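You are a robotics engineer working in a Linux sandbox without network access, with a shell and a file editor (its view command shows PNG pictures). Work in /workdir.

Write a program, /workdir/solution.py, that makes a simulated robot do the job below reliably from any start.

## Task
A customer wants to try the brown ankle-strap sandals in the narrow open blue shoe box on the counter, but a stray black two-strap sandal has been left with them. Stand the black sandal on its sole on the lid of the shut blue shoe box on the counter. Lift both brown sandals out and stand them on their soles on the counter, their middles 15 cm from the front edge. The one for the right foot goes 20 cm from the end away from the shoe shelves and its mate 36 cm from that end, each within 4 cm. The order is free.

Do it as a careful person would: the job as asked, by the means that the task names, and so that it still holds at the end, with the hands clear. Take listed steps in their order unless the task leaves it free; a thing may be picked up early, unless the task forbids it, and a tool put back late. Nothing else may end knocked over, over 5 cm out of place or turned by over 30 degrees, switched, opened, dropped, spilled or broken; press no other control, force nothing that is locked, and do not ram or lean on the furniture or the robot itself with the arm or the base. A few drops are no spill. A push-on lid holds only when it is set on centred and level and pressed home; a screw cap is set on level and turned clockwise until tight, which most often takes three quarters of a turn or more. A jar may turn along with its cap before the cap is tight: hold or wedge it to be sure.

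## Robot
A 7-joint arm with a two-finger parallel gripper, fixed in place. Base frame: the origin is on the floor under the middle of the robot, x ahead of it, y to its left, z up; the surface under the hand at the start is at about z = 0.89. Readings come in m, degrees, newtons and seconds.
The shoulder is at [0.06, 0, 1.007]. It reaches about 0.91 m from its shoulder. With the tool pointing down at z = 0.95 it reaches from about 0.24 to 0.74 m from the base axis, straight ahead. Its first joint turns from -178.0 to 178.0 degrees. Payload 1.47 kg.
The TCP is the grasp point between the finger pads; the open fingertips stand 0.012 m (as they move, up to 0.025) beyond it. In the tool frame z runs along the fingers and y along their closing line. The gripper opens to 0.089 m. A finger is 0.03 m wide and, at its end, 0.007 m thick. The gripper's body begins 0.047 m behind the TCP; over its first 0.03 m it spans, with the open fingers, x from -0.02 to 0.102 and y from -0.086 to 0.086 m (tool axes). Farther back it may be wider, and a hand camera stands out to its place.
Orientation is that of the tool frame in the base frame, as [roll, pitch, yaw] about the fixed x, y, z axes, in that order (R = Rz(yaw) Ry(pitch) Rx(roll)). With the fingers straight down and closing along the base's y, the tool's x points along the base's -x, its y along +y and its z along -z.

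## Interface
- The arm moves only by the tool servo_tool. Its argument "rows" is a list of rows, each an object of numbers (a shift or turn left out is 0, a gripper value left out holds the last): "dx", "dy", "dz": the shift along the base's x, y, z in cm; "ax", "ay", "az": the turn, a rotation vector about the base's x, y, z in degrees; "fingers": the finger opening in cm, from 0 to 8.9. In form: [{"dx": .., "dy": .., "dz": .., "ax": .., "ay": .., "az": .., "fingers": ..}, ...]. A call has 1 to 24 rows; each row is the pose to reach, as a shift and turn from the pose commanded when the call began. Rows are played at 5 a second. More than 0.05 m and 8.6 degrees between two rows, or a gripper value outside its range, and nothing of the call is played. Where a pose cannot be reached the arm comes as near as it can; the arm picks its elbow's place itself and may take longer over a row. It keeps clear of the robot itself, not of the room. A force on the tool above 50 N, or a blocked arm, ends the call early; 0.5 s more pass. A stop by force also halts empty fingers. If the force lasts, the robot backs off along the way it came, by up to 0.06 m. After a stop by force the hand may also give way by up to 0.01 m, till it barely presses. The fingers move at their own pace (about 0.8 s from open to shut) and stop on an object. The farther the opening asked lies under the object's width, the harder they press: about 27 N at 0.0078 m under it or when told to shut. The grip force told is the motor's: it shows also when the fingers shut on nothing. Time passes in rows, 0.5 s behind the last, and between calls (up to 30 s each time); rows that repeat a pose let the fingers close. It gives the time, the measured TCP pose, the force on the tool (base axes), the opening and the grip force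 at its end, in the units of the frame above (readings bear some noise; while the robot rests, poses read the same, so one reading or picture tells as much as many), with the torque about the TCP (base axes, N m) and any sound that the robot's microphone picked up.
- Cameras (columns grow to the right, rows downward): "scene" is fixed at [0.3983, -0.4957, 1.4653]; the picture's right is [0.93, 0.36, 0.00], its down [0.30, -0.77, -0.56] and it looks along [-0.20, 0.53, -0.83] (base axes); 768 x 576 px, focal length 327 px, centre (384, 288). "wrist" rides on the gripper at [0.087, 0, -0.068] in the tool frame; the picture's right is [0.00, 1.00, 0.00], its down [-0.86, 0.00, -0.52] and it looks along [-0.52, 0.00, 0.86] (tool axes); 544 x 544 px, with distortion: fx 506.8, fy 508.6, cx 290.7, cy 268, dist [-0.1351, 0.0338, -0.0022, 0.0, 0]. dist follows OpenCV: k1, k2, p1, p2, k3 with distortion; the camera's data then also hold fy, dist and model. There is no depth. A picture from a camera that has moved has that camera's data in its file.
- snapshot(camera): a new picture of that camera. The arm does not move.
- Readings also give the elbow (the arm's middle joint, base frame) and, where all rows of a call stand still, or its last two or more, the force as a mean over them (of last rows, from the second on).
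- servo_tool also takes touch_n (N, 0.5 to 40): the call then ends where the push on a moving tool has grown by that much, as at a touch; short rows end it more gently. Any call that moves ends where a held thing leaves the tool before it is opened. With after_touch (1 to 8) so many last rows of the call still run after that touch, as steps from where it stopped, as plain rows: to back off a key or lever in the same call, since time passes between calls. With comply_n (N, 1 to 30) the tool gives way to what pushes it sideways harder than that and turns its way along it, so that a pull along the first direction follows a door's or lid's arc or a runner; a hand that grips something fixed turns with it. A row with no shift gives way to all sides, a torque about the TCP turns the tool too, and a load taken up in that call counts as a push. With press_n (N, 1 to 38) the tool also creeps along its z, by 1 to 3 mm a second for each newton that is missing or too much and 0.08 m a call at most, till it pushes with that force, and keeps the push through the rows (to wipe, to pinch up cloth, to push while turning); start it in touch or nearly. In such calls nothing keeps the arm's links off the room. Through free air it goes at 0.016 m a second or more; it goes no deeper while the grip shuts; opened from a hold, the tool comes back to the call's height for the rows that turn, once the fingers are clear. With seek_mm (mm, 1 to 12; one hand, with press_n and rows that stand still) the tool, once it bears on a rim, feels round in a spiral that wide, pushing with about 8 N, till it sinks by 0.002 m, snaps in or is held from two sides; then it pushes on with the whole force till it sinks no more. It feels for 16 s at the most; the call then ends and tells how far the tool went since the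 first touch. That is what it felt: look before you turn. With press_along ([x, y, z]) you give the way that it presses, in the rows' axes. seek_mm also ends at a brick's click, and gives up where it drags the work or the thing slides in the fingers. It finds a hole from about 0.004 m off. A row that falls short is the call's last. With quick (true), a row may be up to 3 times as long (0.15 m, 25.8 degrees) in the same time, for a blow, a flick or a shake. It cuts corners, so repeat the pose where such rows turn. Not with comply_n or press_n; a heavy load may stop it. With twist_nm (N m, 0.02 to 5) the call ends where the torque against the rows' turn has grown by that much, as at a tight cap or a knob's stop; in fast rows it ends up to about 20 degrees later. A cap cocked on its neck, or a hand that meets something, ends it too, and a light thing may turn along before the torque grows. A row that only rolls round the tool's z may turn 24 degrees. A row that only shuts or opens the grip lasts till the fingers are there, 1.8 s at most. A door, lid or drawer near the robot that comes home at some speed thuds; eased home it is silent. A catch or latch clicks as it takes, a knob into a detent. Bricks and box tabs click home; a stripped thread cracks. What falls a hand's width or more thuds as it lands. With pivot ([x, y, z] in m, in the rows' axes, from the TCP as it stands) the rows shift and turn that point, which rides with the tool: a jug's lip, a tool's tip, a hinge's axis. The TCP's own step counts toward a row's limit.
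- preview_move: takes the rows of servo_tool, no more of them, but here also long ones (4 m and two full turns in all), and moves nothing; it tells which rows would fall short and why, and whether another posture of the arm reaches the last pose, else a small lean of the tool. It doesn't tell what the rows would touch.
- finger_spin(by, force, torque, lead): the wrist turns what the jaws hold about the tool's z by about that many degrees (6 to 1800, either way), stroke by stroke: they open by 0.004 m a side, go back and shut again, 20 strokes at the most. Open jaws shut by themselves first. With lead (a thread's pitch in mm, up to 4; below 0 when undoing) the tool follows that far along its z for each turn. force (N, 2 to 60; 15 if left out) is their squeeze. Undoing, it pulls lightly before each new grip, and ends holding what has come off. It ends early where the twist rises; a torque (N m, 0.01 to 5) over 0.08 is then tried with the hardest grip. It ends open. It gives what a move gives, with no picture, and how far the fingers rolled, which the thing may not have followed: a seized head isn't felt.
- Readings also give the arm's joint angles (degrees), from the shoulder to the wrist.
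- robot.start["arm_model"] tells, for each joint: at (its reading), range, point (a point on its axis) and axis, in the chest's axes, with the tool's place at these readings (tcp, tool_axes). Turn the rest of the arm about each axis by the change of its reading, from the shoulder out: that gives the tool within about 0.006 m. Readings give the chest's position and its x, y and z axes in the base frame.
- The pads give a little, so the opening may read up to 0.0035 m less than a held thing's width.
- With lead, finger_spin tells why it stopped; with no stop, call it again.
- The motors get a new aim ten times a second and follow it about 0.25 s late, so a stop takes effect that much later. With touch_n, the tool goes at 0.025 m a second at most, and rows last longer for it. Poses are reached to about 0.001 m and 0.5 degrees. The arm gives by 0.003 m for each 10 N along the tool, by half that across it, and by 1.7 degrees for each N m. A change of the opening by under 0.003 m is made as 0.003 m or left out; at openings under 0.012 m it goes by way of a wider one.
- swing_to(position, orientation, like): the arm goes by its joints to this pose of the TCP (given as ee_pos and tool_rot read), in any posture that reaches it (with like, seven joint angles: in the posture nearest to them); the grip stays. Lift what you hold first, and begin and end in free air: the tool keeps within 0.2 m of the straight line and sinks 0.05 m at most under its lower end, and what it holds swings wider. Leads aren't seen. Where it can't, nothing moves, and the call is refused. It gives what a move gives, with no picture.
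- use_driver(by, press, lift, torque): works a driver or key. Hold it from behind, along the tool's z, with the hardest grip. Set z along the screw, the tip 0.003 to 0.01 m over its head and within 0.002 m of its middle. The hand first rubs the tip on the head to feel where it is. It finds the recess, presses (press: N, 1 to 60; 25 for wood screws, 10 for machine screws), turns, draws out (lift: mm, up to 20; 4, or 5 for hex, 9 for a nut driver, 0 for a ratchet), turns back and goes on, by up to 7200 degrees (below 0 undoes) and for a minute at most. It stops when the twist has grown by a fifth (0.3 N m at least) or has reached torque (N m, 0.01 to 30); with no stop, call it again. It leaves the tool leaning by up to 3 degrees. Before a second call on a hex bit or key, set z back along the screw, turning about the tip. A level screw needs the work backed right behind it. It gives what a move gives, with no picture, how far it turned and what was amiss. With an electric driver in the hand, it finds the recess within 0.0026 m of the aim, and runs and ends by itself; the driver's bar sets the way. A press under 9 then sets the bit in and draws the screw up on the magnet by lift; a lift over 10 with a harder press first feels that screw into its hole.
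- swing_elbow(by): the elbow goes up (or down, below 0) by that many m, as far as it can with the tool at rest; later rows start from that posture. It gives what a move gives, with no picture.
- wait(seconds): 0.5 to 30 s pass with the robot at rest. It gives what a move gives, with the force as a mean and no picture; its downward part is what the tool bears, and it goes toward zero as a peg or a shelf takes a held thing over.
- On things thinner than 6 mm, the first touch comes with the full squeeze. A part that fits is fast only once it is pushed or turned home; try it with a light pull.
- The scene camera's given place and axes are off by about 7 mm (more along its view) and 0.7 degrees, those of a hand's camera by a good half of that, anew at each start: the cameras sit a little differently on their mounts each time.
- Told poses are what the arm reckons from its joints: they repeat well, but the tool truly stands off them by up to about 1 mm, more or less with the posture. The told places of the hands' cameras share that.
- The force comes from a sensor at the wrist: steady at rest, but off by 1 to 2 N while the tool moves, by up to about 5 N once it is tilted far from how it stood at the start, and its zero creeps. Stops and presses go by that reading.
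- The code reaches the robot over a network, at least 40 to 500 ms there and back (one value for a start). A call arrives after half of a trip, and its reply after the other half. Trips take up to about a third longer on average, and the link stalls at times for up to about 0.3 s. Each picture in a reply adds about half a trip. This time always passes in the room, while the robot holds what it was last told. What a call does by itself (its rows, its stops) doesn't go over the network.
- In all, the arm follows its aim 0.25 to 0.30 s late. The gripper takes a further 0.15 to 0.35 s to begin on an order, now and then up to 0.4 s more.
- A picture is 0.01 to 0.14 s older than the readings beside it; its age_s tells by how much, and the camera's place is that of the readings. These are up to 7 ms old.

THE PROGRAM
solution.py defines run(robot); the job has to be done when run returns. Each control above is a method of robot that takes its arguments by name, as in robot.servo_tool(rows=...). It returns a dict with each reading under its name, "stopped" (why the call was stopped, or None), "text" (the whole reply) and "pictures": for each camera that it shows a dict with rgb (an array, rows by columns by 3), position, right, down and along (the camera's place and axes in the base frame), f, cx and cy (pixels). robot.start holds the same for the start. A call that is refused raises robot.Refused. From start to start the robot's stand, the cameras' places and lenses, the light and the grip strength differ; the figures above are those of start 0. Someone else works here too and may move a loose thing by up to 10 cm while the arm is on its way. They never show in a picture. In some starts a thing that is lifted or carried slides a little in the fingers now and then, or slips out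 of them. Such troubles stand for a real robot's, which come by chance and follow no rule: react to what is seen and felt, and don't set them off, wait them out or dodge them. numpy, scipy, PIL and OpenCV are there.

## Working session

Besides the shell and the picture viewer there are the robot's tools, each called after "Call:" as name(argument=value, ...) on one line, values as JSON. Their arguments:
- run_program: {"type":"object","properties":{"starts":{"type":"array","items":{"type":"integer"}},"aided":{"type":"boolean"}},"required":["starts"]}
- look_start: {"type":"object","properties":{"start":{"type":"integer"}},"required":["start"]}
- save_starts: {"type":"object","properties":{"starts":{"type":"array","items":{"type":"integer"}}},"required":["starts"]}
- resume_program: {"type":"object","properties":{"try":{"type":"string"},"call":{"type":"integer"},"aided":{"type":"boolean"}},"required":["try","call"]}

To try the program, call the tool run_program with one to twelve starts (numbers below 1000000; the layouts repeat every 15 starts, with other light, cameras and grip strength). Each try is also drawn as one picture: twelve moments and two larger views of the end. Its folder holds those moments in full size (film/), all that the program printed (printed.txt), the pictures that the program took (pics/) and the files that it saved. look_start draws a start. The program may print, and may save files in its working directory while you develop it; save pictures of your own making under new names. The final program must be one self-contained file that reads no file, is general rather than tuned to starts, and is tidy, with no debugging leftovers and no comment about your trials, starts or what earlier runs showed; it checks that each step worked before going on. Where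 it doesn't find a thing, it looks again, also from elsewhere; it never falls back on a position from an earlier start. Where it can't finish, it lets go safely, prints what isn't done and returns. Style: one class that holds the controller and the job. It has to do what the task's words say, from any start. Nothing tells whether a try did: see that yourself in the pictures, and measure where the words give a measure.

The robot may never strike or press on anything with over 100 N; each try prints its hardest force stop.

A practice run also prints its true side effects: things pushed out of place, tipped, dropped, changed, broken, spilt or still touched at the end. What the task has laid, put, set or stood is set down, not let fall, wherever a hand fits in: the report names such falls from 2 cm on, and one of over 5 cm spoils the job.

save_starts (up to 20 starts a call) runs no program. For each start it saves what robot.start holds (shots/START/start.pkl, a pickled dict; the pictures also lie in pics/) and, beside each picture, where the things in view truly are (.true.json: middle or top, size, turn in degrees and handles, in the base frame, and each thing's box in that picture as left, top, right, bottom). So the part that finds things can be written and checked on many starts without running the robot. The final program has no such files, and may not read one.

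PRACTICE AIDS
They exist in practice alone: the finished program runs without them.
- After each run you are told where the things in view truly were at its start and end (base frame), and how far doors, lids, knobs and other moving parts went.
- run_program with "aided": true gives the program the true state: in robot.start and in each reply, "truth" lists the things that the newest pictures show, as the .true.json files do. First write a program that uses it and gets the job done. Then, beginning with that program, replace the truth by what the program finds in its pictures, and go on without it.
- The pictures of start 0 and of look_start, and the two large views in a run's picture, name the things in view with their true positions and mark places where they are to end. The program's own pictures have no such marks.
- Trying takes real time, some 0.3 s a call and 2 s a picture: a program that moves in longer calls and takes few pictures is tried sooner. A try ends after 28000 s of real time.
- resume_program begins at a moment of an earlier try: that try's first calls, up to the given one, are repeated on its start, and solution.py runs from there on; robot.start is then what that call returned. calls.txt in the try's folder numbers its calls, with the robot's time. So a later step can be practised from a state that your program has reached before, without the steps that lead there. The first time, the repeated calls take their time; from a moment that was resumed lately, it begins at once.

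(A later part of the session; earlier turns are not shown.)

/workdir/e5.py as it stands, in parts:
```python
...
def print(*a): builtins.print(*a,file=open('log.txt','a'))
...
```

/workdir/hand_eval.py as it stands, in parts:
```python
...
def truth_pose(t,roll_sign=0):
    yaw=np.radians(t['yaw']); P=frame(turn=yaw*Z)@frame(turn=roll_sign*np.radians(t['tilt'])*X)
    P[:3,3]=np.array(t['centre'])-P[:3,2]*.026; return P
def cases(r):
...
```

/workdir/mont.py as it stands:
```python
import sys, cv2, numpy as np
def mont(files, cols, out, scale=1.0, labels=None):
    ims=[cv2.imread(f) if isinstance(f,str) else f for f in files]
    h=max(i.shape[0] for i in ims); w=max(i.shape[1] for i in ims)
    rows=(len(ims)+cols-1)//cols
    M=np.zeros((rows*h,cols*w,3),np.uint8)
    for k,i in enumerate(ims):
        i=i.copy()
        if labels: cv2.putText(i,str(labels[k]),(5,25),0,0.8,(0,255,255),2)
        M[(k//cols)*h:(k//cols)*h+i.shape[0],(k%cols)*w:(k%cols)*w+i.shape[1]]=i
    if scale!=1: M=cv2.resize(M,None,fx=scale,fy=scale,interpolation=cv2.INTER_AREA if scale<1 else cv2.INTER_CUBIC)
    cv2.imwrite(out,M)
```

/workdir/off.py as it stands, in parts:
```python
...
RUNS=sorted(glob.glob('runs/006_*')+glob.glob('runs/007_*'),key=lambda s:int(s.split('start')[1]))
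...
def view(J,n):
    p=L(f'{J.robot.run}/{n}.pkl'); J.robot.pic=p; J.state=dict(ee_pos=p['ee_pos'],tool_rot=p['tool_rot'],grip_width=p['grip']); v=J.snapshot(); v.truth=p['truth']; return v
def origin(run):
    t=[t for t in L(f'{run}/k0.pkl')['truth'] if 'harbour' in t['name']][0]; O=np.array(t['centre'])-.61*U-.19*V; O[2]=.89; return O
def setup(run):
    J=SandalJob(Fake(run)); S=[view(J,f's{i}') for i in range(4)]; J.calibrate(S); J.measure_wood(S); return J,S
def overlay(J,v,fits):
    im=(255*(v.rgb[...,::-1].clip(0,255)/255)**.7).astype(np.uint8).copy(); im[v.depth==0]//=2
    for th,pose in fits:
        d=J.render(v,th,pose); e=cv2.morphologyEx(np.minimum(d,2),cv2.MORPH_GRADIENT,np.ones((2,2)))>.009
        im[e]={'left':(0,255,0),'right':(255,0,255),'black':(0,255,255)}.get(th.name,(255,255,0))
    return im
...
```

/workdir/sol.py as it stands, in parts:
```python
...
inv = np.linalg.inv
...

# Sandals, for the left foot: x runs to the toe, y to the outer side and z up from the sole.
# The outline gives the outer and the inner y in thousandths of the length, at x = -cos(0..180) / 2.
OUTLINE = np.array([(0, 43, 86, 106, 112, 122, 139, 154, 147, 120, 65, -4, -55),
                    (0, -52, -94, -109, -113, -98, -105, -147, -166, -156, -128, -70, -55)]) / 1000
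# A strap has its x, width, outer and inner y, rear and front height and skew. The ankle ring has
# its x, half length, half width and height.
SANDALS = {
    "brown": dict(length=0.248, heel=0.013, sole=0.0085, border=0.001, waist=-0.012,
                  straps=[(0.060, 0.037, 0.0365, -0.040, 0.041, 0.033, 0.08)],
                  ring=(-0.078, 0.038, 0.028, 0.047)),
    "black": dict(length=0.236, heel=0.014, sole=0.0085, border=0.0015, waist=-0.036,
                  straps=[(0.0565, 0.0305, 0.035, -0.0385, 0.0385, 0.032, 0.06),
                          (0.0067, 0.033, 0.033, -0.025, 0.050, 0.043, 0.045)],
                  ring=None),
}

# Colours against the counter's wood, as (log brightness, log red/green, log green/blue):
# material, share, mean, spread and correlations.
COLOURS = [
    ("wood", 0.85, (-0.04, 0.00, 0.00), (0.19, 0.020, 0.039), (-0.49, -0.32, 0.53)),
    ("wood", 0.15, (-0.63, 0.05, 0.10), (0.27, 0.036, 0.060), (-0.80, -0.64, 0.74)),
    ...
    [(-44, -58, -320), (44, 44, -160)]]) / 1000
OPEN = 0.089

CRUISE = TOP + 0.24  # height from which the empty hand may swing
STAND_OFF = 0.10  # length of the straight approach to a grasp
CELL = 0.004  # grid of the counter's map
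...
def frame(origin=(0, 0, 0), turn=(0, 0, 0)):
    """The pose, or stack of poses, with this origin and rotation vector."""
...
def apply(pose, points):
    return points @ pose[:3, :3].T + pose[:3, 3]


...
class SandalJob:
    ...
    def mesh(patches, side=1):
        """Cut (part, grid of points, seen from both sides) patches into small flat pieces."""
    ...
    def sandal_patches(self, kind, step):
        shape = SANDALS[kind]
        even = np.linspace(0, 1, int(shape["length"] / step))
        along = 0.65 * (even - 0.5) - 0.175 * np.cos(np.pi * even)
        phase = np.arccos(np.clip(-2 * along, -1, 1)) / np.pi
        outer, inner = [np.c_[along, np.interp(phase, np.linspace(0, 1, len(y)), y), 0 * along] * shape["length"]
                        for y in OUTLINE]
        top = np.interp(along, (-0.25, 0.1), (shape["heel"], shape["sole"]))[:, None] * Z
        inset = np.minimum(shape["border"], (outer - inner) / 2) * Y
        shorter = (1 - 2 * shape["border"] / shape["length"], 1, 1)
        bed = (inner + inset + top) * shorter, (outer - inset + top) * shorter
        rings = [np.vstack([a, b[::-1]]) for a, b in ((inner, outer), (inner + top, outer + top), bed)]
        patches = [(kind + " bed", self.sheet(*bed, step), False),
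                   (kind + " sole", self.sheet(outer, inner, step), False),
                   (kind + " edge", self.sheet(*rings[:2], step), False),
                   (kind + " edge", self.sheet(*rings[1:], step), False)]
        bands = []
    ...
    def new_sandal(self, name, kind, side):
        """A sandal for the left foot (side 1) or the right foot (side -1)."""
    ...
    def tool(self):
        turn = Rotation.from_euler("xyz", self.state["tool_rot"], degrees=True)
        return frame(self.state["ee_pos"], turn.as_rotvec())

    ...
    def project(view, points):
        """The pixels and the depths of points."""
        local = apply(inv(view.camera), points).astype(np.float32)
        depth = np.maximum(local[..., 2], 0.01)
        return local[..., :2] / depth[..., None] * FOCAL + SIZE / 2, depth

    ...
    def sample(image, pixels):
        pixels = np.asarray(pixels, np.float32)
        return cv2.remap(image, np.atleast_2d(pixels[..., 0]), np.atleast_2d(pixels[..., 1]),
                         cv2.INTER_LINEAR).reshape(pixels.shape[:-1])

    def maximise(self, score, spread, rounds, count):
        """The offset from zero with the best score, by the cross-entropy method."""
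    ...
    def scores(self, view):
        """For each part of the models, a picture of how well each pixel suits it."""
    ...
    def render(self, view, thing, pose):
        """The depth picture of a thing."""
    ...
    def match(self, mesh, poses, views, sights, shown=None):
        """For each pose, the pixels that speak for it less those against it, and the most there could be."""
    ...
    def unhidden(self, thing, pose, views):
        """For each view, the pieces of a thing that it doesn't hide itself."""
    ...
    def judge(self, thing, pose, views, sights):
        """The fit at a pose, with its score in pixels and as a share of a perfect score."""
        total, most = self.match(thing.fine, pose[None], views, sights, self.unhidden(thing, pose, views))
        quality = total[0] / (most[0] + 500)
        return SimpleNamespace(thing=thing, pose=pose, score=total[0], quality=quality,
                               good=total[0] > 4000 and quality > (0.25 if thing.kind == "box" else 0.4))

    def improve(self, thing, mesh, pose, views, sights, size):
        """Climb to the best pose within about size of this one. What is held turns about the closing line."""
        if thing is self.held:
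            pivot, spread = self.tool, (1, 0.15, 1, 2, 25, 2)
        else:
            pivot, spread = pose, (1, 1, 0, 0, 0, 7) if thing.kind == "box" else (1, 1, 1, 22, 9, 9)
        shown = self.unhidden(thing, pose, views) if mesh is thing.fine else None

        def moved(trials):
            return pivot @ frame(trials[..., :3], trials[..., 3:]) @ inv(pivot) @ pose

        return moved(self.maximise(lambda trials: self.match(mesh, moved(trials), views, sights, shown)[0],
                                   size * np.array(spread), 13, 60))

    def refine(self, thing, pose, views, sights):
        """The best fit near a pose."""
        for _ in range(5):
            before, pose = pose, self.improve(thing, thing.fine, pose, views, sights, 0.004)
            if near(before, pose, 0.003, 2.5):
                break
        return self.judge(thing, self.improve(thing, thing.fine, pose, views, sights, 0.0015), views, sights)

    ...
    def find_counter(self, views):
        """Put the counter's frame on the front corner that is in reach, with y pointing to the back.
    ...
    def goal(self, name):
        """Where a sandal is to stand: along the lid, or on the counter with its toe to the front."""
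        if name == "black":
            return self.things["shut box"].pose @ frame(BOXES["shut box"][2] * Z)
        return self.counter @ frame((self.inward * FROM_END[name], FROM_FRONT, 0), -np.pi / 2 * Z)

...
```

View /workdir/v/a.jpg

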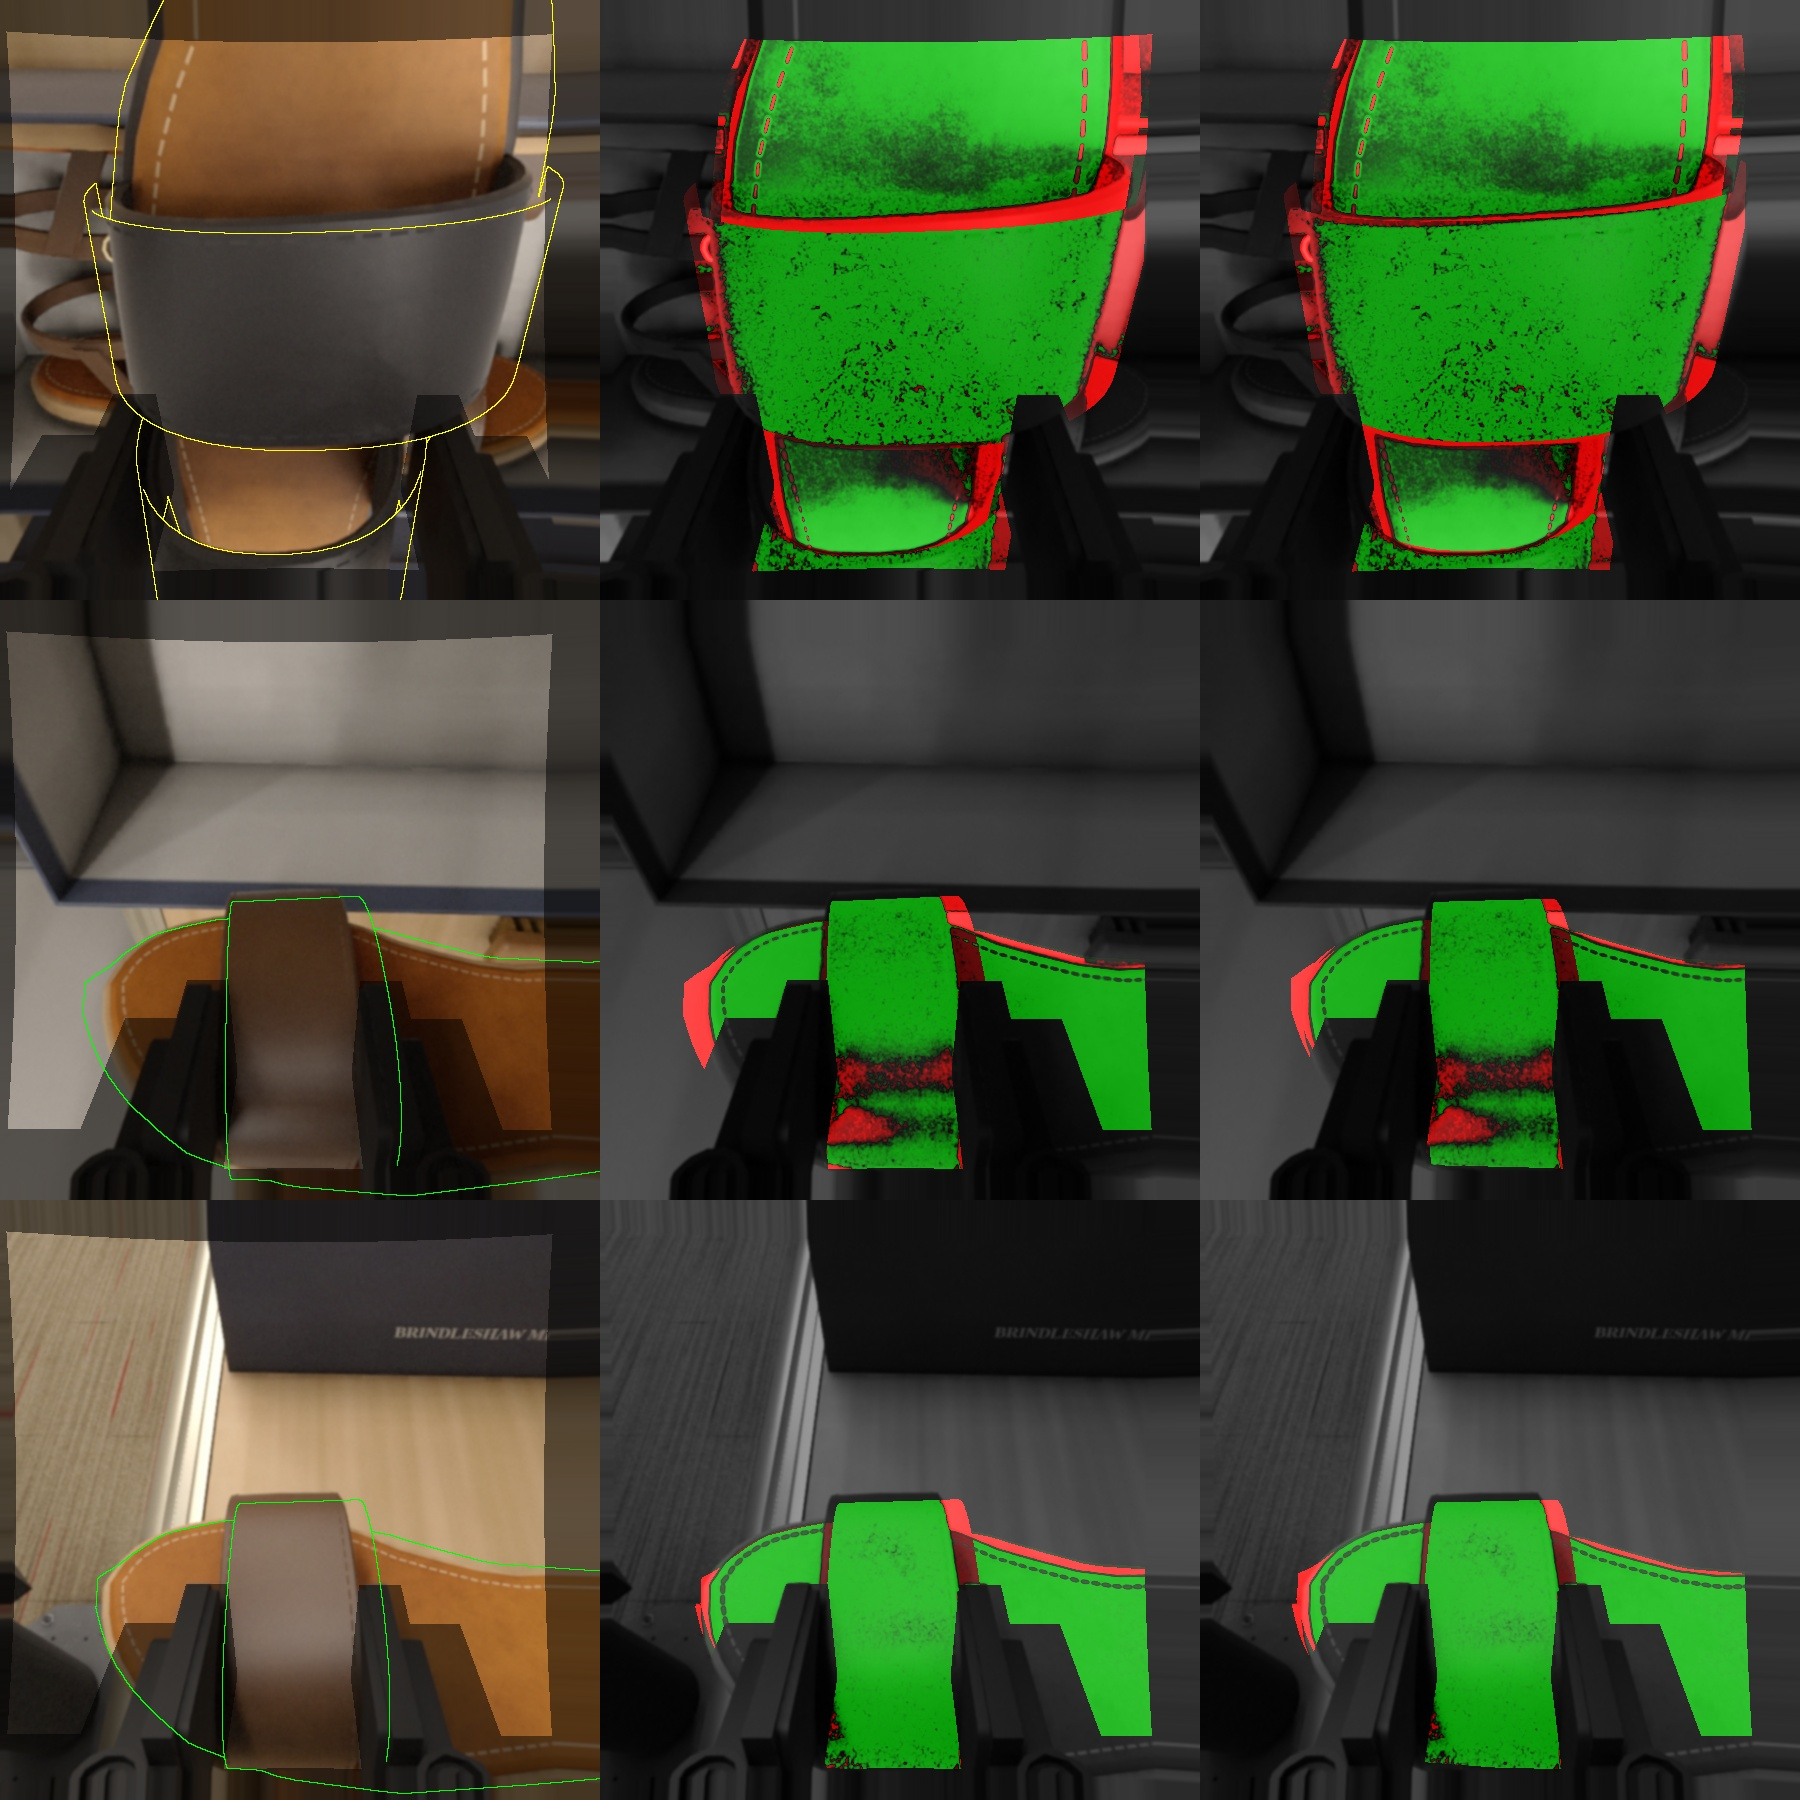

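```bash
cd /workdir; cat shape_fit.py; ls runs/006_start4/*.pkl; python3 -c "
import pickle
p=pickle.load(open('runs/006_start4/A1.pkl','rb'))
for t in p['truth']: print(t)"
```

```text
from off import *
import copy
cv2.setNumThreads(1)
SETS=[]
for r in RUNS[::3]:
    J,S=setup(r); J.find_counter(S); T=J.things
    si=lambda vs,n:[J.clear_sight(v,n) for v in vs]
    for n in BOXES: T[n].pose=J.search(T[n],S,si(S,n)).pose
    def add(n,names,flat,init=None):
        vs=[view(J,k) for k in names]; s=si(vs,n); f=J.search(T[n],vs,s) if init is None else J.refine(T[n],init,vs,s)
        for v in vs: v.rgb=None
        SETS.append(SimpleNamespace(J=J,n=n,vs=vs,s=s,pose=f.pose,flat=flat)); return f.pose
    p=add('black',('k0','k1','k2'),.99)
    p=add('left',('Aa','Ab','A0'),None); add('right',('Ba','Bb','B0'),None)
    T['right'].pose=add('right',('e0','e1','e2'),.89); add('left',('e0','e1','e2'),.89)
def rebuild(J,n):
    t=J.things[n]; new=J.new_sandal(n,t.kind,t.side); return new
def repose():
    for s in SETS:
        th=rebuild(s.J,s.n); s.pose=s.J.refine(th,s.pose,s.vs,s.s).pose
        if s.flat:
            print(s.n[0],np.round([(s.pose[2,3]-s.flat)*1e3,np.degrees(s.pose[2,0]),np.degrees(s.pose[2,1])*th.side],1),end=' ')
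            p=aimed(s.pose[:3,3],Z,s.pose[:3,1]); p[2,3]=s.flat+.0005
            sh=s.J.unhidden(th,p,s.vs); b=s.J.maximise(lambda t:s.J.match(th.fine,p@frame(t[:,:3],t[:,3:]),s.vs,s.s,sh)[0],np.array([.002,.002,.0003,0,0,.01]),10,60); s.pose=p@frame(b[:3],b[3:])
        s.near=[cv2.dilate(s.J.render(v,th,s.pose),np.ones((3,3))) for v in s.vs]
    print()
def total(kinds):
    tot=0; M={}
    for s in SETS:
        t=s.J.things[s.n]
        if t.kind not in kinds: continue
        if s.n not in M: M[s.n]=s.J.mesh(s.J.sandal_patches(t.kind,.002),t.side)
        m=M[s.n]; sh=[]
        for v,near in zip(s.vs,s.near):
            px,d=s.J.project(v,apply(s.pose,m.points)); sh.append(d<s.J.sample(near,px)+.005)
        tot+=s.J.match(m,s.pose[None],s.vs,s.s,sh)[0][0]
    return tot
for k in SANDALS:
    SANDALS[k]['straps']=[list(x) for x in SANDALS[k]['straps']]
    if SANDALS[k]['ring']: SANDALS[k]['ring']=list(SANDALS[k]['ring'])
P=[]
for k,d in SANDALS.items():
    P+=[(d,q,.001 if q!='border' else .0005,(k,)) for q in ('length','heel','sole','toe','border')]
    for st in d['straps']: P+=[(st,i,.001 if i<6 else .015,(k,)) for i in range(7)]
    if d['ring']: P+=[(d['ring'],i,.001,(k,)) for i in range(4)]
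P+=[(OUTLINE,(j,i),.003,('brown','black')) for j in range(2) for i in range(1,12)]+[(OUTLINE,(slice(None),i),.006,('brown','black')) for i in (0,12)]
for it in range(4):
    repose()
    for o,k,h,kinds in P:
        x=copy.copy(o[k]); f=[]
        for d in (-1,0,1): o[k]=x+d*h; f.append(total(kinds))
        c=f[0]+f[2]-2*f[1]; d=np.clip((f[0]-f[2])/(2*c),-1,1) if c<0 else np.sign(f[2]-f[0])
        o[k]=x+d*h
    print(it,total(('brown',)),total(('black',)))
    for k,d in SANDALS.items(): print(k,{q:np.round(v,4).tolist() for q,v in d.items() if v is not None})
    print((OUTLINE*1000).round().astype(int).tolist(),flush=True)
repose()
runs/006_start4/A0.pkl
runs/006_start4/A1.pkl
runs/006_start4/A2.pkl
runs/006_start4/Aa.pkl
runs/006_start4/Ab.pkl
runs/006_start4/B0.pkl
runs/006_start4/B1.pkl
runs/006_start4/B2.pkl
runs/006_start4/Ba.pkl
runs/006_start4/Bb.pkl
runs/006_start4/e0.pkl
runs/006_start4/e1.pkl
runs/006_start4/e2.pkl
runs/006_start4/k0.pkl
runs/006_start4/k1.pkl
runs/006_start4/k2.pkl
runs/006_start4/k3.pkl
runs/006_start4/k4.pkl
runs/006_start4/k5.pkl
runs/006_start4/s0.pkl
runs/006_start4/s1.pkl
runs/006_start4/s2.pkl
runs/006_start4/s3.pkl
{'name': 'black two-strap sandal', 'centre': [0.66, -0.096, 1.014], 'size': [0.235, 0.079, 0.051], 'yaw': -46.0, 'tilt': 0, 'foot_top_z': [0.988, 1.04]}
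{'name': '168 by 300 mm shoe box lid', 'centre': [0.679, -0.113, 0.974], 'size': [0.175, 0.307, 0.028], 'yaw': -135.0, 'tilt': 0, 'foot_top_z': [0.96, 0.988]}
{'name': 'walnut ankle-strap sandal', 'centre': [0.481, -0.316, 1.047], 'size': [0.251, 0.082, 0.052], 'yaw': 133.0, 'tilt': 88, 'foot_top_z': [1.002, 1.092]}
{'name': 'stock counter', 'top': [0.933, -0.141, 0.89], 'size': [1.94, 0.74], 'yaw': -135.0}
{'name': 'walnut ankle-strap sandal', 'centre': [0.538, -0.256, 0.931], 'size': [0.251, 0.082, 0.052], 'yaw': 134.0, 'tilt': 88, 'foot_top_z': [0.878, 0.985]}
{'name': 'harbour sandal box', 'centre': [0.508, -0.285, 0.94], 'size': [0.146, 0.3, 0.1], 'yaw': -136.0, 'tilt': 0, 'foot_top_z': [0.89, 0.99]}
{'name': 'old sale sticker', 'centre': [0.578, -0.06, 0.988], 'size': [0.05, 0.03, 0.0], 'yaw': -125.0, 'tilt': 0, 'foot_top_z': [0.988, 0.989]}
{'name': 'foam applicator', 'centre': [0.52, -0.47, 0.903], 'corners': [[0.543, -0.493, 0.911], [0.543, -0.447, 0.911], [0.497, -0.447, 0.911], [0.497, -0.493, 0.911]], 'top_z': 0.916}
{'name': 'crepe suede brush', 'centre': [0.456, -0.534, 0.905], 'size': [0.12, 0.034, 0.03], 'yaw': -51.0, 'tilt': 0, 'foot_top_z': [0.89, 0.92]}
{'name': 'fern sandal box', 'centre': [0.679, -0.113, 0.938], 'size': [0.168, 0.3, 0.096], 'yaw': -135.0, 'tilt': 0, 'foot_top_z': [0.89, 0.986]}
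{'name': 'HELD stamp', 'centre': [0.654, -0.527, 0.926], 'size': [0.06, 0.03, 0.072], 'yaw': -143.0, 'tilt': 0, 'foot_top_z': [0.89, 0.962]}
{'name': 'VOID stamp', 'centre': [0.587, -0.587, 0.929], 'size': [0.062, 0.032, 0.078], 'yaw': -130.0, 'tilt': 0, 'foot_top_z': [0.89, 0.968], 'handles': [[0.587, -0.587, 0.951]]}
{'name': 'barcode scanner', 'centre': [0.751, -0.496, 0.972], 'size': [0.064, 0.102, 0.164], 'yaw': -135.0, 'tilt': 0, 'foot_top_z': [0.89, 1.054]}
{'name': 'new hold card', 'centre': [0.4, -0.626, 0.89], 'size': [0.102, 0.076, 0.0], 'yaw': -131.0, 'tilt': 0, 'foot_top_z': [0.89, 0.89]}
{'name': 'printer power switch', 'centre': [0.848, -0.41, 0.966], 'handles': [[0.848, -0.411, 0.969]], 'moves': 'turns', 'axis': [0.71, -0.71, 0.0], 'pivot': [0.849, -0.41, 0.964], 'now': 12.0, 'shut_open': [-12.0, 12.0]}
```

```bash
cd /workdir; ls runs/008_start1/pics | head; cat runs/008_start1/pics/*wrist.json | head -c 900; free -g
```

```text
000_scene.json
000_scene.png
000_wrist.json
000_wrist.png
002_wrist.json
002_wrist.png
005_wrist.json
005_wrist.png
007_wrist.json
007_wrist.png
{"position": [0.0675, -0.3785, 1.3085], "right": [-0.0003, 1.0, -0.0001], "down": [0.856, 0.0002, 0.5171], "along": [0.5171, 0.0001, -0.856], "f": 506.8, "cx": 290.7, "cy": 268.0, "fy": 508.6, "dist": [-0.1351, 0.0338, -0.0022, 0.0, 0], "model": "radial", "age_s": 0.032}{"position": [0.1615, 0.4401, 1.4139], "right": [0.9395, -0.3423, -0.0037], "down": [-0.333, -0.9113, -0.2424], "along": [0.0797, 0.2289, -0.9702], "f": 506.8, "cx": 290.7, "cy": 268.0, "fy": 508.6, "dist": [-0.1351, 0.0338, -0.0022, 0.0, 0], "model": "radial", "age_s": 0.037}{"position": [0.3605, 0.2997, 1.414], "right": [0.6411, -0.7674, -0.0019], "down": [-0.7445, -0.6213, -0.2446], "along": [0.1865, 0.1582, -0.9697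], "f": 506.8, "cx": 290.7, "cy": 268.0, "fy": 508.6, "dist": [-0.1351, 0.0338, -0.0022, 0.0, 0], "model": "radial", "age_s": 0.04}{"position": [0.4619, 0.0812, 1.4142], "right": [0.1778, -0.9841, 0.0044], "               total        used        free      shared  buff/cache   available
Mem:               3           0           3           0           0           3
Swap:              0           0           0
```

```bash
cd /workdir; export OMP_NUM_THREADS=1 OPENBLAS_NUM_THREADS=1; cat > shape_fit2.py <<'EOF'
from hand_eval import *
import copy
cv2.setNumThreads(1)
kind=sys.argv[1]
SETS=[]
def tp(t,sg):
    return max((truth_pose(t,s) for s in (1,-1)),key=lambda P:sg*(P[:3,2]@U))
for r in RUNS[::2] if kind=='black' else RUNS[::3]:
    J,S=setup(r); del S
    def add(n,name,P,free):
        v=view(J,n) if isinstance(n,str) else n; J.scores(v); v.rgb=None
        SETS.append(SimpleNamespace(J=J,n=name,v=v,P0=P,pose=P,free=free,tag=n if isinstance(n,str) else v.tag))
    if kind=='black':
        for n in ('k0','k1','k2','k3','k4','k5'):
            v=view(J,n); v.tag=n; t=[t for t in v.truth if 'black two' in t['name']][0]
            if t['tilt']<=1: add(v,'black',truth_pose(t),.007)
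    else:
        for n in ('A1','A2','B1','B2','e0','e1','e2'):
            v=view(J,n); v.tag=n; T=[t for t in v.truth if 'walnut ankle' in t['name']]
            if n[0]=='e':
                T.sort(key=lambda t:np.array(t['centre'])@U)
                if len(T)==2: add(v,'right',truth_pose(T[0]),.007); add(v,'left',truth_pose(T[1]),.007)
            else:
                t=min(T,key=lambda t:np.linalg.norm(v.tool[:3,3]-t['centre'])); add(v,'left' if n[0]=='A' else 'right',tp(t,1 if n[0]=='A' else -1),.02)
print(len(SETS))
def rebuild(J,n):
    t=J.things[n]; return J.new_sandal(n,t.kind,t.side)
def repose():
    out={}
    for s in SETS:
        th=rebuild(s.J,s.n); vs,si=[s.v],[s.v.depth]; sh=s.J.unhidden(th,s.pose,vs); C=frame(.026*Z)
        sig=np.array([.0007]*3+[s.free]*3); most=s.J.match(th.fine,s.pose[None],vs,si,sh)[1][0]; s.w=1/np.sqrt(most)
        mv=lambda t:s.P0@C@frame(t[...,:3],t[...,3:])@inv(C)
        b=s.J.maximise(lambda t:s.J.match(th.fine,mv(t),vs,si,sh)[0]/most-.004*np.sum((t/sig)**2,1),sig,10,48); s.pose=mv(b)
        s.near=cv2.dilate(s.J.render(s.v,th,s.pose),np.ones((3,3)))
        out.setdefault(s.tag+s.n[0],[]).append(np.r_[b[:3]*1e3,np.degrees(b[3:]),s.J.judge(th,s.pose,vs,si).quality])
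    for k,v in out.items(): print('   ',k,np.mean(v,0).round(2))
def total():
    tot=0; M={}
    for s in SETS:
        t=s.J.things[s.n]
        if s.n not in M: M[s.n]=s.J.mesh(s.J.sandal_patches(t.kind,.002),t.side)
        m=M[s.n]; px,d=s.J.project(s.v,apply(s.pose,m.points))
        tot+=s.w*s.J.match(m,s.pose[None],[s.v],[s.v.depth],[d<s.J.sample(s.near,px)+.005])[0][0]
    return tot
d=SANDALS[kind]; d['straps']=[list(x) for x in d['straps']]
if d['ring']: d['ring']=list(d['ring'])
P=[(d,q,.001 if q!='border' else .0005) for q in ('length','border')]
for st in d['straps']: P+=[(st,i,.001 if i<6 else .015) for i in range(7)]
if d['ring']: P+=[(d['ring'],i,.001) for i in range(4)]
P+=[(OUTLINE,(j,i),.003) for j in range(2) for i in range(1,12)]+[(OUTLINE,(slice(None),i),.006) for i in (0,12)]
for it in range(6):
    repose()
    for o,k,h in P:
        x=copy.copy(o[k]); f=[]
        for e in (-1,0,1): o[k]=x+e*h; f.append(total())
        c=f[0]+f[2]-2*f[1]; e=np.clip((f[0]-f[2])/(2*c),-1,1) if c<0 else np.sign(f[2]-f[0])
        o[k]=x+e*h
    print(it,total(),{q:np.round(v,4).tolist() for q,v in d.items() if v is not None})
    print((OUTLINE*1000).round().astype(int).tolist(),flush=True)
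repose()
EOF
timeout 560 python3 shape_fit2.py black > v/fb.txt 2>&1 & timeout 560 python3 shape_fit2.py brown > v/fr.txt 2>&1; wait; (head -9 v/fb.txt; tail -9 v/fb.txt;  head -13 v/fr.txt; tail -13 v/fr.txt) | cut -c1-330
```

```text
48
    k0b [-0.08  0.83  0.22  0.09 -0.1   0.08  0.74]
    k1b [ 0.05  0.85  0.16  0.07 -0.07 -0.02  0.71]
    k2b [ 0.03  0.36  0.43  0.09 -0.08  0.25  0.75]
    k3b [0.04 0.47 0.45 0.07 0.02 0.11 0.58]
    k4b [-0.14 -0.08  0.08  0.07  0.15  0.08  0.58]
    k5b [ 0.61  0.83  0.49  0.14 -0.07  0.15  0.73]
0 8308.625198215992 {'length': 0.2355, 'heel': 0.014, 'sole': 0.0085, 'border': 0.001, 'waist': -0.036, 'straps': [[0.0562, 0.0307, 0.0343, -0.0375, 0.039, 0.0319, 0.075], [0.0058, 0.0332, 0.0328, -0.024, 0.0497, 0.0434, 0.0497]]}
[[0, 40, 89, 108, 115, 125, 138, 157, 144, 117, 68, -1, -49], [0, -49, -91, -111, -113, -97, -102, -145, -163, -153, -131, -68, -49]]
    k5b [ 0.92  0.14  0.22  0.05 -0.04  0.06  0.77]
5 8844.686889360346 {'length': 0.2348, 'heel': 0.014, 'sole': 0.0085, 'border': 0.0009, 'waist': -0.036, 'straps': [[0.0556, 0.0305, 0.0322, -0.035, 0.0398, 0.0318, 0.0865], [0.0058, 0.0346, 0.0333, -0.0223, 0.0494, 0.0451, 0.0468]]}
[[0, 45, 94, 111, 118, 131, 123, 152, 135, 110, 81, 1, -29], [0, -43, -92, -107, -110, -93, -87, -142, -152, -139, -120, -69, -29]]
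    k0b [ 0.24 -0.13  0.18  0.   -0.05 -0.12  0.79]
    k1b [ 0.4   0.19  0.39  0.02 -0.11 -0.09  0.77]
    k2b [ 0.56 -0.47  0.17 -0.02 -0.14  0.07  0.76]
    k3b [ 0.71  0.2  -0.16  0.07 -0.08  0.11  0.69]
    k4b [ 0.96  0.6   0.2   0.02 -0.06  0.17  0.7 ]
    k5b [ 0.95  0.01  0.23  0.03 -0.03 -0.    0.76]
60
    A1l [ 0.33  0.19 -0.07 -0.2   0.43 -0.54  0.69]
    A2l [ 0.77  0.04 -0.12  0.36 -0.17 -0.51  0.81]
    B1r [-0.02  0.08  0.02 -0.21  0.62  0.23  0.77]
    B2r [ 0.15  0.17  0.07 -0.09 -0.91  0.75  0.83]
    e0r [ 0.47 -0.67  0.1  -0.1  -0.04 -0.15  0.82]
    e0l [ 0.52  0.36  0.2   0.07 -0.03  0.22  0.8 ]
    e1r [ 0.67 -0.57 -0.29 -0.09  0.14 -0.16  0.81]
    e1l [ 0.81  0.33 -0.27  0.07  0.17  0.24  0.81]
    e2r [ 0.3  -0.68  0.37 -0.08 -0.06  0.01  0.79]
    e2l [ 0.55  0.25  0.03  0.02 -0.04  0.07  0.69]
0 8876.168087808084 {'length': 0.2485, 'heel': 0.013, 'sole': 0.0085, 'border': 0.0007, 'waist': -0.012, 'straps': [[0.061, 0.0374, 0.0355, -0.041, 0.0413, 0.034, 0.0937]], 'ring': [-0.0781, 0.0381, 0.0276, 0.0473]}
[[3, 46, 89, 106, 115, 125, 140, 157, 150, 123, 66, -7, -55], [3, -55, -97, -108, -111, -95, -102, -144, -169, -157, -125, -67, -55]]
    e2l [-0.21  0.07 -0.2   0.04  0.05  0.09  0.68]
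5 8818.32047137208 {'length': 0.2474, 'heel': 0.013, 'sole': 0.0085, 'border': 0.0007, 'waist': -0.012, 'straps': [[0.062, 0.0372, 0.0352, -0.0408, 0.0433, 0.0347, 0.0936]], 'ring': [-0.0772, 0.0383, 0.0274, 0.0475]}
[[0, 54, 91, 105, 115, 126, 143, 158, 148, 124, 72, -22, -61], [0, -55, -96, -108, -112, -96, -99, -143, -166, -164, -135, -62, -61]]
    A1l [-0.37  0.2  -0.22  0.41  0.6  -0.47  0.73]
    A2l [-0.24  0.49 -0.09 -0.06  0.3  -0.02  0.84]
    B1r [-0.41 -0.33 -0.15 -0.16  0.71 -0.08  0.8 ]
    B2r [-0.29 -0.16 -0.01  0.56 -0.17  0.24  0.84]
    e0r [-0.19 -0.41 -0.03 -0.09 -0.03 -0.15  0.82]
    e0l [-0.05  0.15  0.05  0.07 -0.01  0.29  0.79]
    e1r [ 0.25 -0.48 -0.18 -0.08  0.11 -0.28  0.81]
    e1l [ 0.37  0.38 -0.17  0.07  0.15  0.37  0.8 ]
    e2r [-0.36 -0.48  0.15 -0.06 -0.02 -0.01  0.78]
    e2l [-0.05  0.08 -0.11  0.03 -0.01  0.05  0.69]
```

```bash
cd /workdir; export OMP_NUM_THREADS=1 OPENBLAS_NUM_THREADS=1; cp sol.py src/sol_v1.py; python3 - <<'EOF'
s=open('sol.py').read()
a=s.index("# Sandals, for the left foot"); b=s.index("# Colours against")
s=s[:a]+'''# Sandals, for the left foot: x runs to the toe, y to the outer side and z up from the sole.
# The outline gives the outer and the inner y in thousandths of the length, at x = -cos(0..180) / 2.
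# A strap has its x, width, outer and inner y, rear and front height and skew. The ankle ring has
# its x, half length, half width and height.
SANDALS = {
    "brown": dict(length=0.2475, heel=0.013, sole=0.0085, waist=-0.012,
                  outline=[(0, 50, 90, 105, 115, 126, 143, 158, 148, 124, 70, -12, -58),
                           (0, -54, -96, -108, -112, -96, -100, -143, -166, -161, -132, -66, -58)],
                  straps=[(0.0615, 0.0365, 0.0352, -0.0408, 0.043, 0.0345, 0.09)],
                  ring=(-0.0775, 0.038, 0.0275, 0.0475)),
    "black": dict(length=0.235, heel=0.014, sole=0.0085, waist=-0.036,
                  outline=[(0, 45, 93, 111, 118, 127, 130, 150, 137, 111, 75, 3, -33),
                           (0, -44, -92, -107, -110, -93, -90, -141, -152, -140, -120, -69, -33)],
                  straps=[(0.0556, 0.0305, 0.0325, -0.0353, 0.0398, 0.0318, 0.085),
                          (0.0058, 0.0346, 0.0333, -0.0225, 0.0494, 0.045, 0.047)],
                  ring=None),
}
BORDER = 0.001  # of the sole round the footbed

'''+s[b:]
s=s.replace('''        outer, inner = [np.c_[along, np.interp(phase, np.linspace(0, 1, len(y)), y), 0 * along] * shape["length"]
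                        for y in OUTLINE]''','''        outer, inner = [np.c_[along, np.interp(phase, np.linspace(0, 1, len(y)), y), 0 * along] * shape["length"]
                        for y in np.array(shape["outline"]) / 1000]''')
s=s.replace('shape["border"]','BORDER')
open('sol.py','w').write(s)
EOF
cat > t.py <<'EOF'
from hand_eval import *
res={}
for r in RUNS[::2]:
    J,C=cases(r)
    for n,name,v,P,t in C:
        if n[1]=='0' or n=='k2': continue
        th=J.things[name]; J.held=th; J.state=dict(ee_pos=v.tool[:3,3],tool_rot=Rotation.from_matrix(v.tool[:3,:3]).as_euler('xyz',degrees=True))
        f=J.refine(th,P,[v],[v.depth]); d=inv(v.tool)@f.pose@inv(P)@v.tool
        res.setdefault(n,[]).append(np.r_[J.judge(th,P,[v],[v.depth]).quality,f.quality,d[:3,3]*1e3,np.degrees(Rotation.from_matrix(d[:3,:3]).as_rotvec())])
np.set_printoptions(precision=2)
for k,v in res.items(): print(k,np.mean(v,0),np.std(v,0))
EOF
python3 t.py; cp sol.py /tmp/new.py; cp src/sol_v1.py sol.py; python3 t.py; cp /tmp/new.py sol.py
```

```text
k3 [ 0.62  0.69  1.17  0.32  0.63  0.53  0.93 -0.45] [0.07 0.04 1.02 0.81 1.07 0.51 1.   0.5 ]
k4 [ 0.66  0.71  1.79 -0.33 -1.01  0.14 -0.79 -0.34] [0.04 0.02 0.55 0.52 1.4  0.45 2.03 0.46]
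A1 [ 0.68  0.76 -5.11  0.1   1.4  -1.56  4.27 -0.07] [0.06 0.04 3.21 0.79 1.37 0.88 2.31 0.62]
A2 [ 0.81  0.86 -7.65 -0.9   0.8  -0.36  6.91 -0.21] [0.03 0.02 5.99 0.71 1.64 0.58 4.66 0.42]
B1 [ 0.76  0.82 -5.35 -0.32  0.76  0.63  4.22 -0.15] [0.04 0.03 4.76 0.75 2.07 1.01 3.47 0.41]
B2 [ 0.83  0.86 -5.16  0.15 -0.97  0.32  5.87 -0.31] [0.02 0.02 4.73 0.83 1.66 0.73 3.03 0.51]
k3 [ 0.53  0.61 -0.23 -0.33 -2.6   0.38 -3.86 -0.67] [0.03 0.03 1.05 0.96 1.62 0.65 2.08 0.79]
k4 [ 0.55  0.64 -0.26  0.13 -4.15  0.61 -5.52 -1.22] [0.03 0.02 1.42 0.38 1.17 1.22 2.72 0.47]
A1 [ 0.66  0.72 -1.5  -0.56  3.39 -0.89  0.34  0.07] [0.05 0.04 4.54 0.63 2.07 0.87 2.8  0.65]
A2 [ 0.77  0.83 -1.49 -2.06  4.01 -0.66  0.29  1.19] [0.02 0.04 7.52 1.06 2.79 0.56 5.47 0.65]
B1 [ 0.74  0.82 -4.97  0.37  4.88  0.74  1.69 -1.19] [0.03 0.02 3.19 0.7  0.98 0.67 2.18 0.47]
B2 [ 0.81  0.86 -4.62  1.37  3.36  0.53  3.04 -1.31] [0.02 0.02 5.15 1.65 2.4  1.36 4.23 0.88]
```

```bash
cd /workdir; export OMP_NUM_THREADS=1 OPENBLAS_NUM_THREADS=1; python3 - <<'EOF'
s=open('sol.py').read()
a=s.index("    def improve("); b=s.index("    def refine(")
s=s[:a]+'''    def improve(self, thing, mesh, pose, views, sights, size):
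        """Climb to the best pose within about size of this one. What is held turns rather than shifts."""
        if thing is self.held:
            pivot, spread, drag = self.tool @ frame(PADS), (0.7, 0.3, 0.7, 3, 25, 3), DRAG
        else:
            pivot, spread, drag = pose, (1, 1, 0, 0, 0, 7) if thing.kind == "box" else (1, 1, 1, 22, 9, 9), 0
        shown = self.unhidden(thing, pose, views) if mesh is thing.fine else None
        anchor = (inv(thing.pose if drag else pose) @ pivot)[:, 3]

        def moved(trials):
            return pivot @ frame(trials[..., :3], trials[..., 3:]) @ inv(pivot) @ pose

        def score(trials):
            poses = moved(trials)
            total, most = self.match(mesh, poses, views, sights, shown)
            return total - drag * most * np.linalg.norm(poses @ anchor - pivot[:, 3], axis=1)

        return moved(self.maximise(score, size * np.array(spread), 13, 60))

'''+s[b:]
s=s.replace("OPEN = 0.089\n","OPEN = 0.089\nPADS = 0.012 * Z  # where the shut fingers bear, from the TCP\nDRAG = 8\n")
open('sol.py','w').write(s)
EOF
cat > t.py <<'EOF'
from hand_eval import *
res={}; rng=np.random.default_rng(0)
for r in RUNS[::2]:
    J,C=cases(r)
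    for n,name,v,P,t in C:
        if n[1]=='0' or n=='k2': continue
        th=J.things[name]; J.held=th; J.state=dict(ee_pos=v.tool[:3,3],tool_rot=Rotation.from_matrix(v.tool[:3,:3]).as_euler('xyz',degrees=True))
        pv=v.tool@frame(PADS)
        for drag in (3,8):
          sol.DRAG=drag
          for tag,off in (('0',frame()),('rot',frame(turn=rng.choice([-1,1])*.3*Y)),('sh',frame((rng.choice([-1,1])*.006,0,-.008)))):
            th.pose=pv@off@inv(pv)@P
            f=J.refine(th,th.pose,[v],[v.depth]); d=inv(pv)@f.pose@inv(P)@pv
            res.setdefault((n[0].replace('B','A'),tag,drag),[]).append(np.r_[J.judge(th,th.pose,[v],[v.depth]).quality,f.quality,d[:3,3]*1e3,np.degrees(Rotation.from_matrix(d[:3,:3]).as_rotvec())])
np.set_printoptions(precision=2)
for k,v in sorted(res.items()): print(k,np.mean(v,0),np.std(v,0))
EOF
python3 t.py
```

```text
('A', '0', 3) [ 0.77  0.82 -1.82 -0.06 -0.25 -0.16  2.51 -0.03] [0.07 0.05 1.73 1.01 1.2  1.55 1.86 0.74]
('A', '0', 8) [ 0.77  0.8  -0.6   0.02 -0.4  -0.04  1.27 -0.05] [0.07 0.06 0.67 0.83 0.62 1.2  1.6  0.75]
('A', 'rot', 3) [ 0.44  0.82 -2.26 -0.19 -0.25 -0.19  3.03 -0.1 ] [0.13 0.05 1.99 1.33 1.08 1.67 1.9  0.97]
('A', 'rot', 8) [ 0.43  0.81 -0.42 -0.   -0.3  -0.04  1.02 -0.15] [0.14 0.05 0.68 0.79 0.76 1.62 1.42 0.7 ]
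('A', 'sh', 3) [ 0.6   0.8  -0.16  0.18 -1.55 -0.12  1.85  0.03] [0.08 0.05 6.79 1.24 3.2  1.52 5.31 0.82]
('A', 'sh', 8) [ 0.59  0.78  1.28  0.13 -3.48 -0.26  1.43  0.07] [0.07 0.06 6.6  1.1  1.8  1.55 6.95 0.98]
('k', '0', 3) [ 0.64  0.7   1.24  0.17 -0.17  0.14 -0.17 -0.6 ] [0.06 0.03 1.   0.88 1.02 0.79 1.17 0.52]
('k', '0', 8) [ 0.64  0.7   1.14  0.1  -0.17  0.19 -0.16 -0.57] [0.06 0.03 0.96 0.65 0.93 0.57 1.27 0.62]
('k', 'rot', 3) [ 0.12  0.69  0.68 -0.24 -1.93  0.04 -1.99 -0.25] [0.18 0.03 1.35 1.31 1.9  2.28 2.65 1.03]
('k', 'rot', 8) [-0.02  0.7   0.32  0.32 -0.83  0.08 -1.55 -0.78] [0.19 0.03 1.43 0.52 1.33 1.35 2.61 0.48]
('k', 'sh', 3) [ 0.26  0.69  1.98 -0.22 -0.52  0.81  0.7  -0.53] [0.16 0.04 1.12 1.06 1.52 1.42 2.38 1.1 ]
('k', 'sh', 8) [ 0.23  0.69  1.59 -0.13 -1.57  0.31 -0.54 -0.46] [0.16 0.04 1.11 0.81 1.47 0.92 2.02 0.69]
```

```bash
cd /workdir; export OMP_NUM_THREADS=1 OPENBLAS_NUM_THREADS=1; cat > t.py <<'EOF'
from off import *
ims=[]; E=[]
for r in RUNS:
    J,S=setup(r); J.find_counter(S); O=origin(r)
    g=[J.goal(n)[:3,3]-O for n in ('right','left')]
    E.append([g[0]@U-.2,g[0]@V-.15,g[1]@U-.36,g[1]@V-.15])
    if len(ims)<3:
        v=S[0]; im=overlay(J,v,[])
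        px=J.project(v,np.array([O+.4*U,O,O+.4*V]))[0]
        for p in np.vstack([np.linspace(px[0],px[1],30),np.linspace(px[1],px[2],30)]): cv2.circle(im,tuple(np.round(p).astype(int)),1,(0,0,255),-1)
        ims.append(im)
print(np.round(np.array(E)*1e3,1)); mont(ims,3,'v/a.jpg')
EOF
python3 t.py
```

```text
[[16.3 -3.7 16.3 -3.7]
 [17.  -3.  17.  -3. ]
 [13.7 -3.7 13.7 -5.1]
 [13.8 -3.2 13.7 -4.6]
 [ 6.6 -2.3  6.6 -0.9]
 [13.5 -1.  13.5 -2.4]
 [13.4 -3.7 13.4 -3.7]
 [14.2 -3.  14.2 -3. ]
 [10.7 -1.  10.7 -2.4]
 [12.9 -2.5 12.9 -3.9]
 [14.2 -3.  14.2 -3. ]
 [10.6 -3.7 10.6 -3.7]
 [13.  -0.9 12.9 -2.3]
 [15.5 -2.9 15.5 -4.3]
 [12.7 -1.6 12.7 -1.6]
 [10.6 -0.9 10.6 -0.9]]
```

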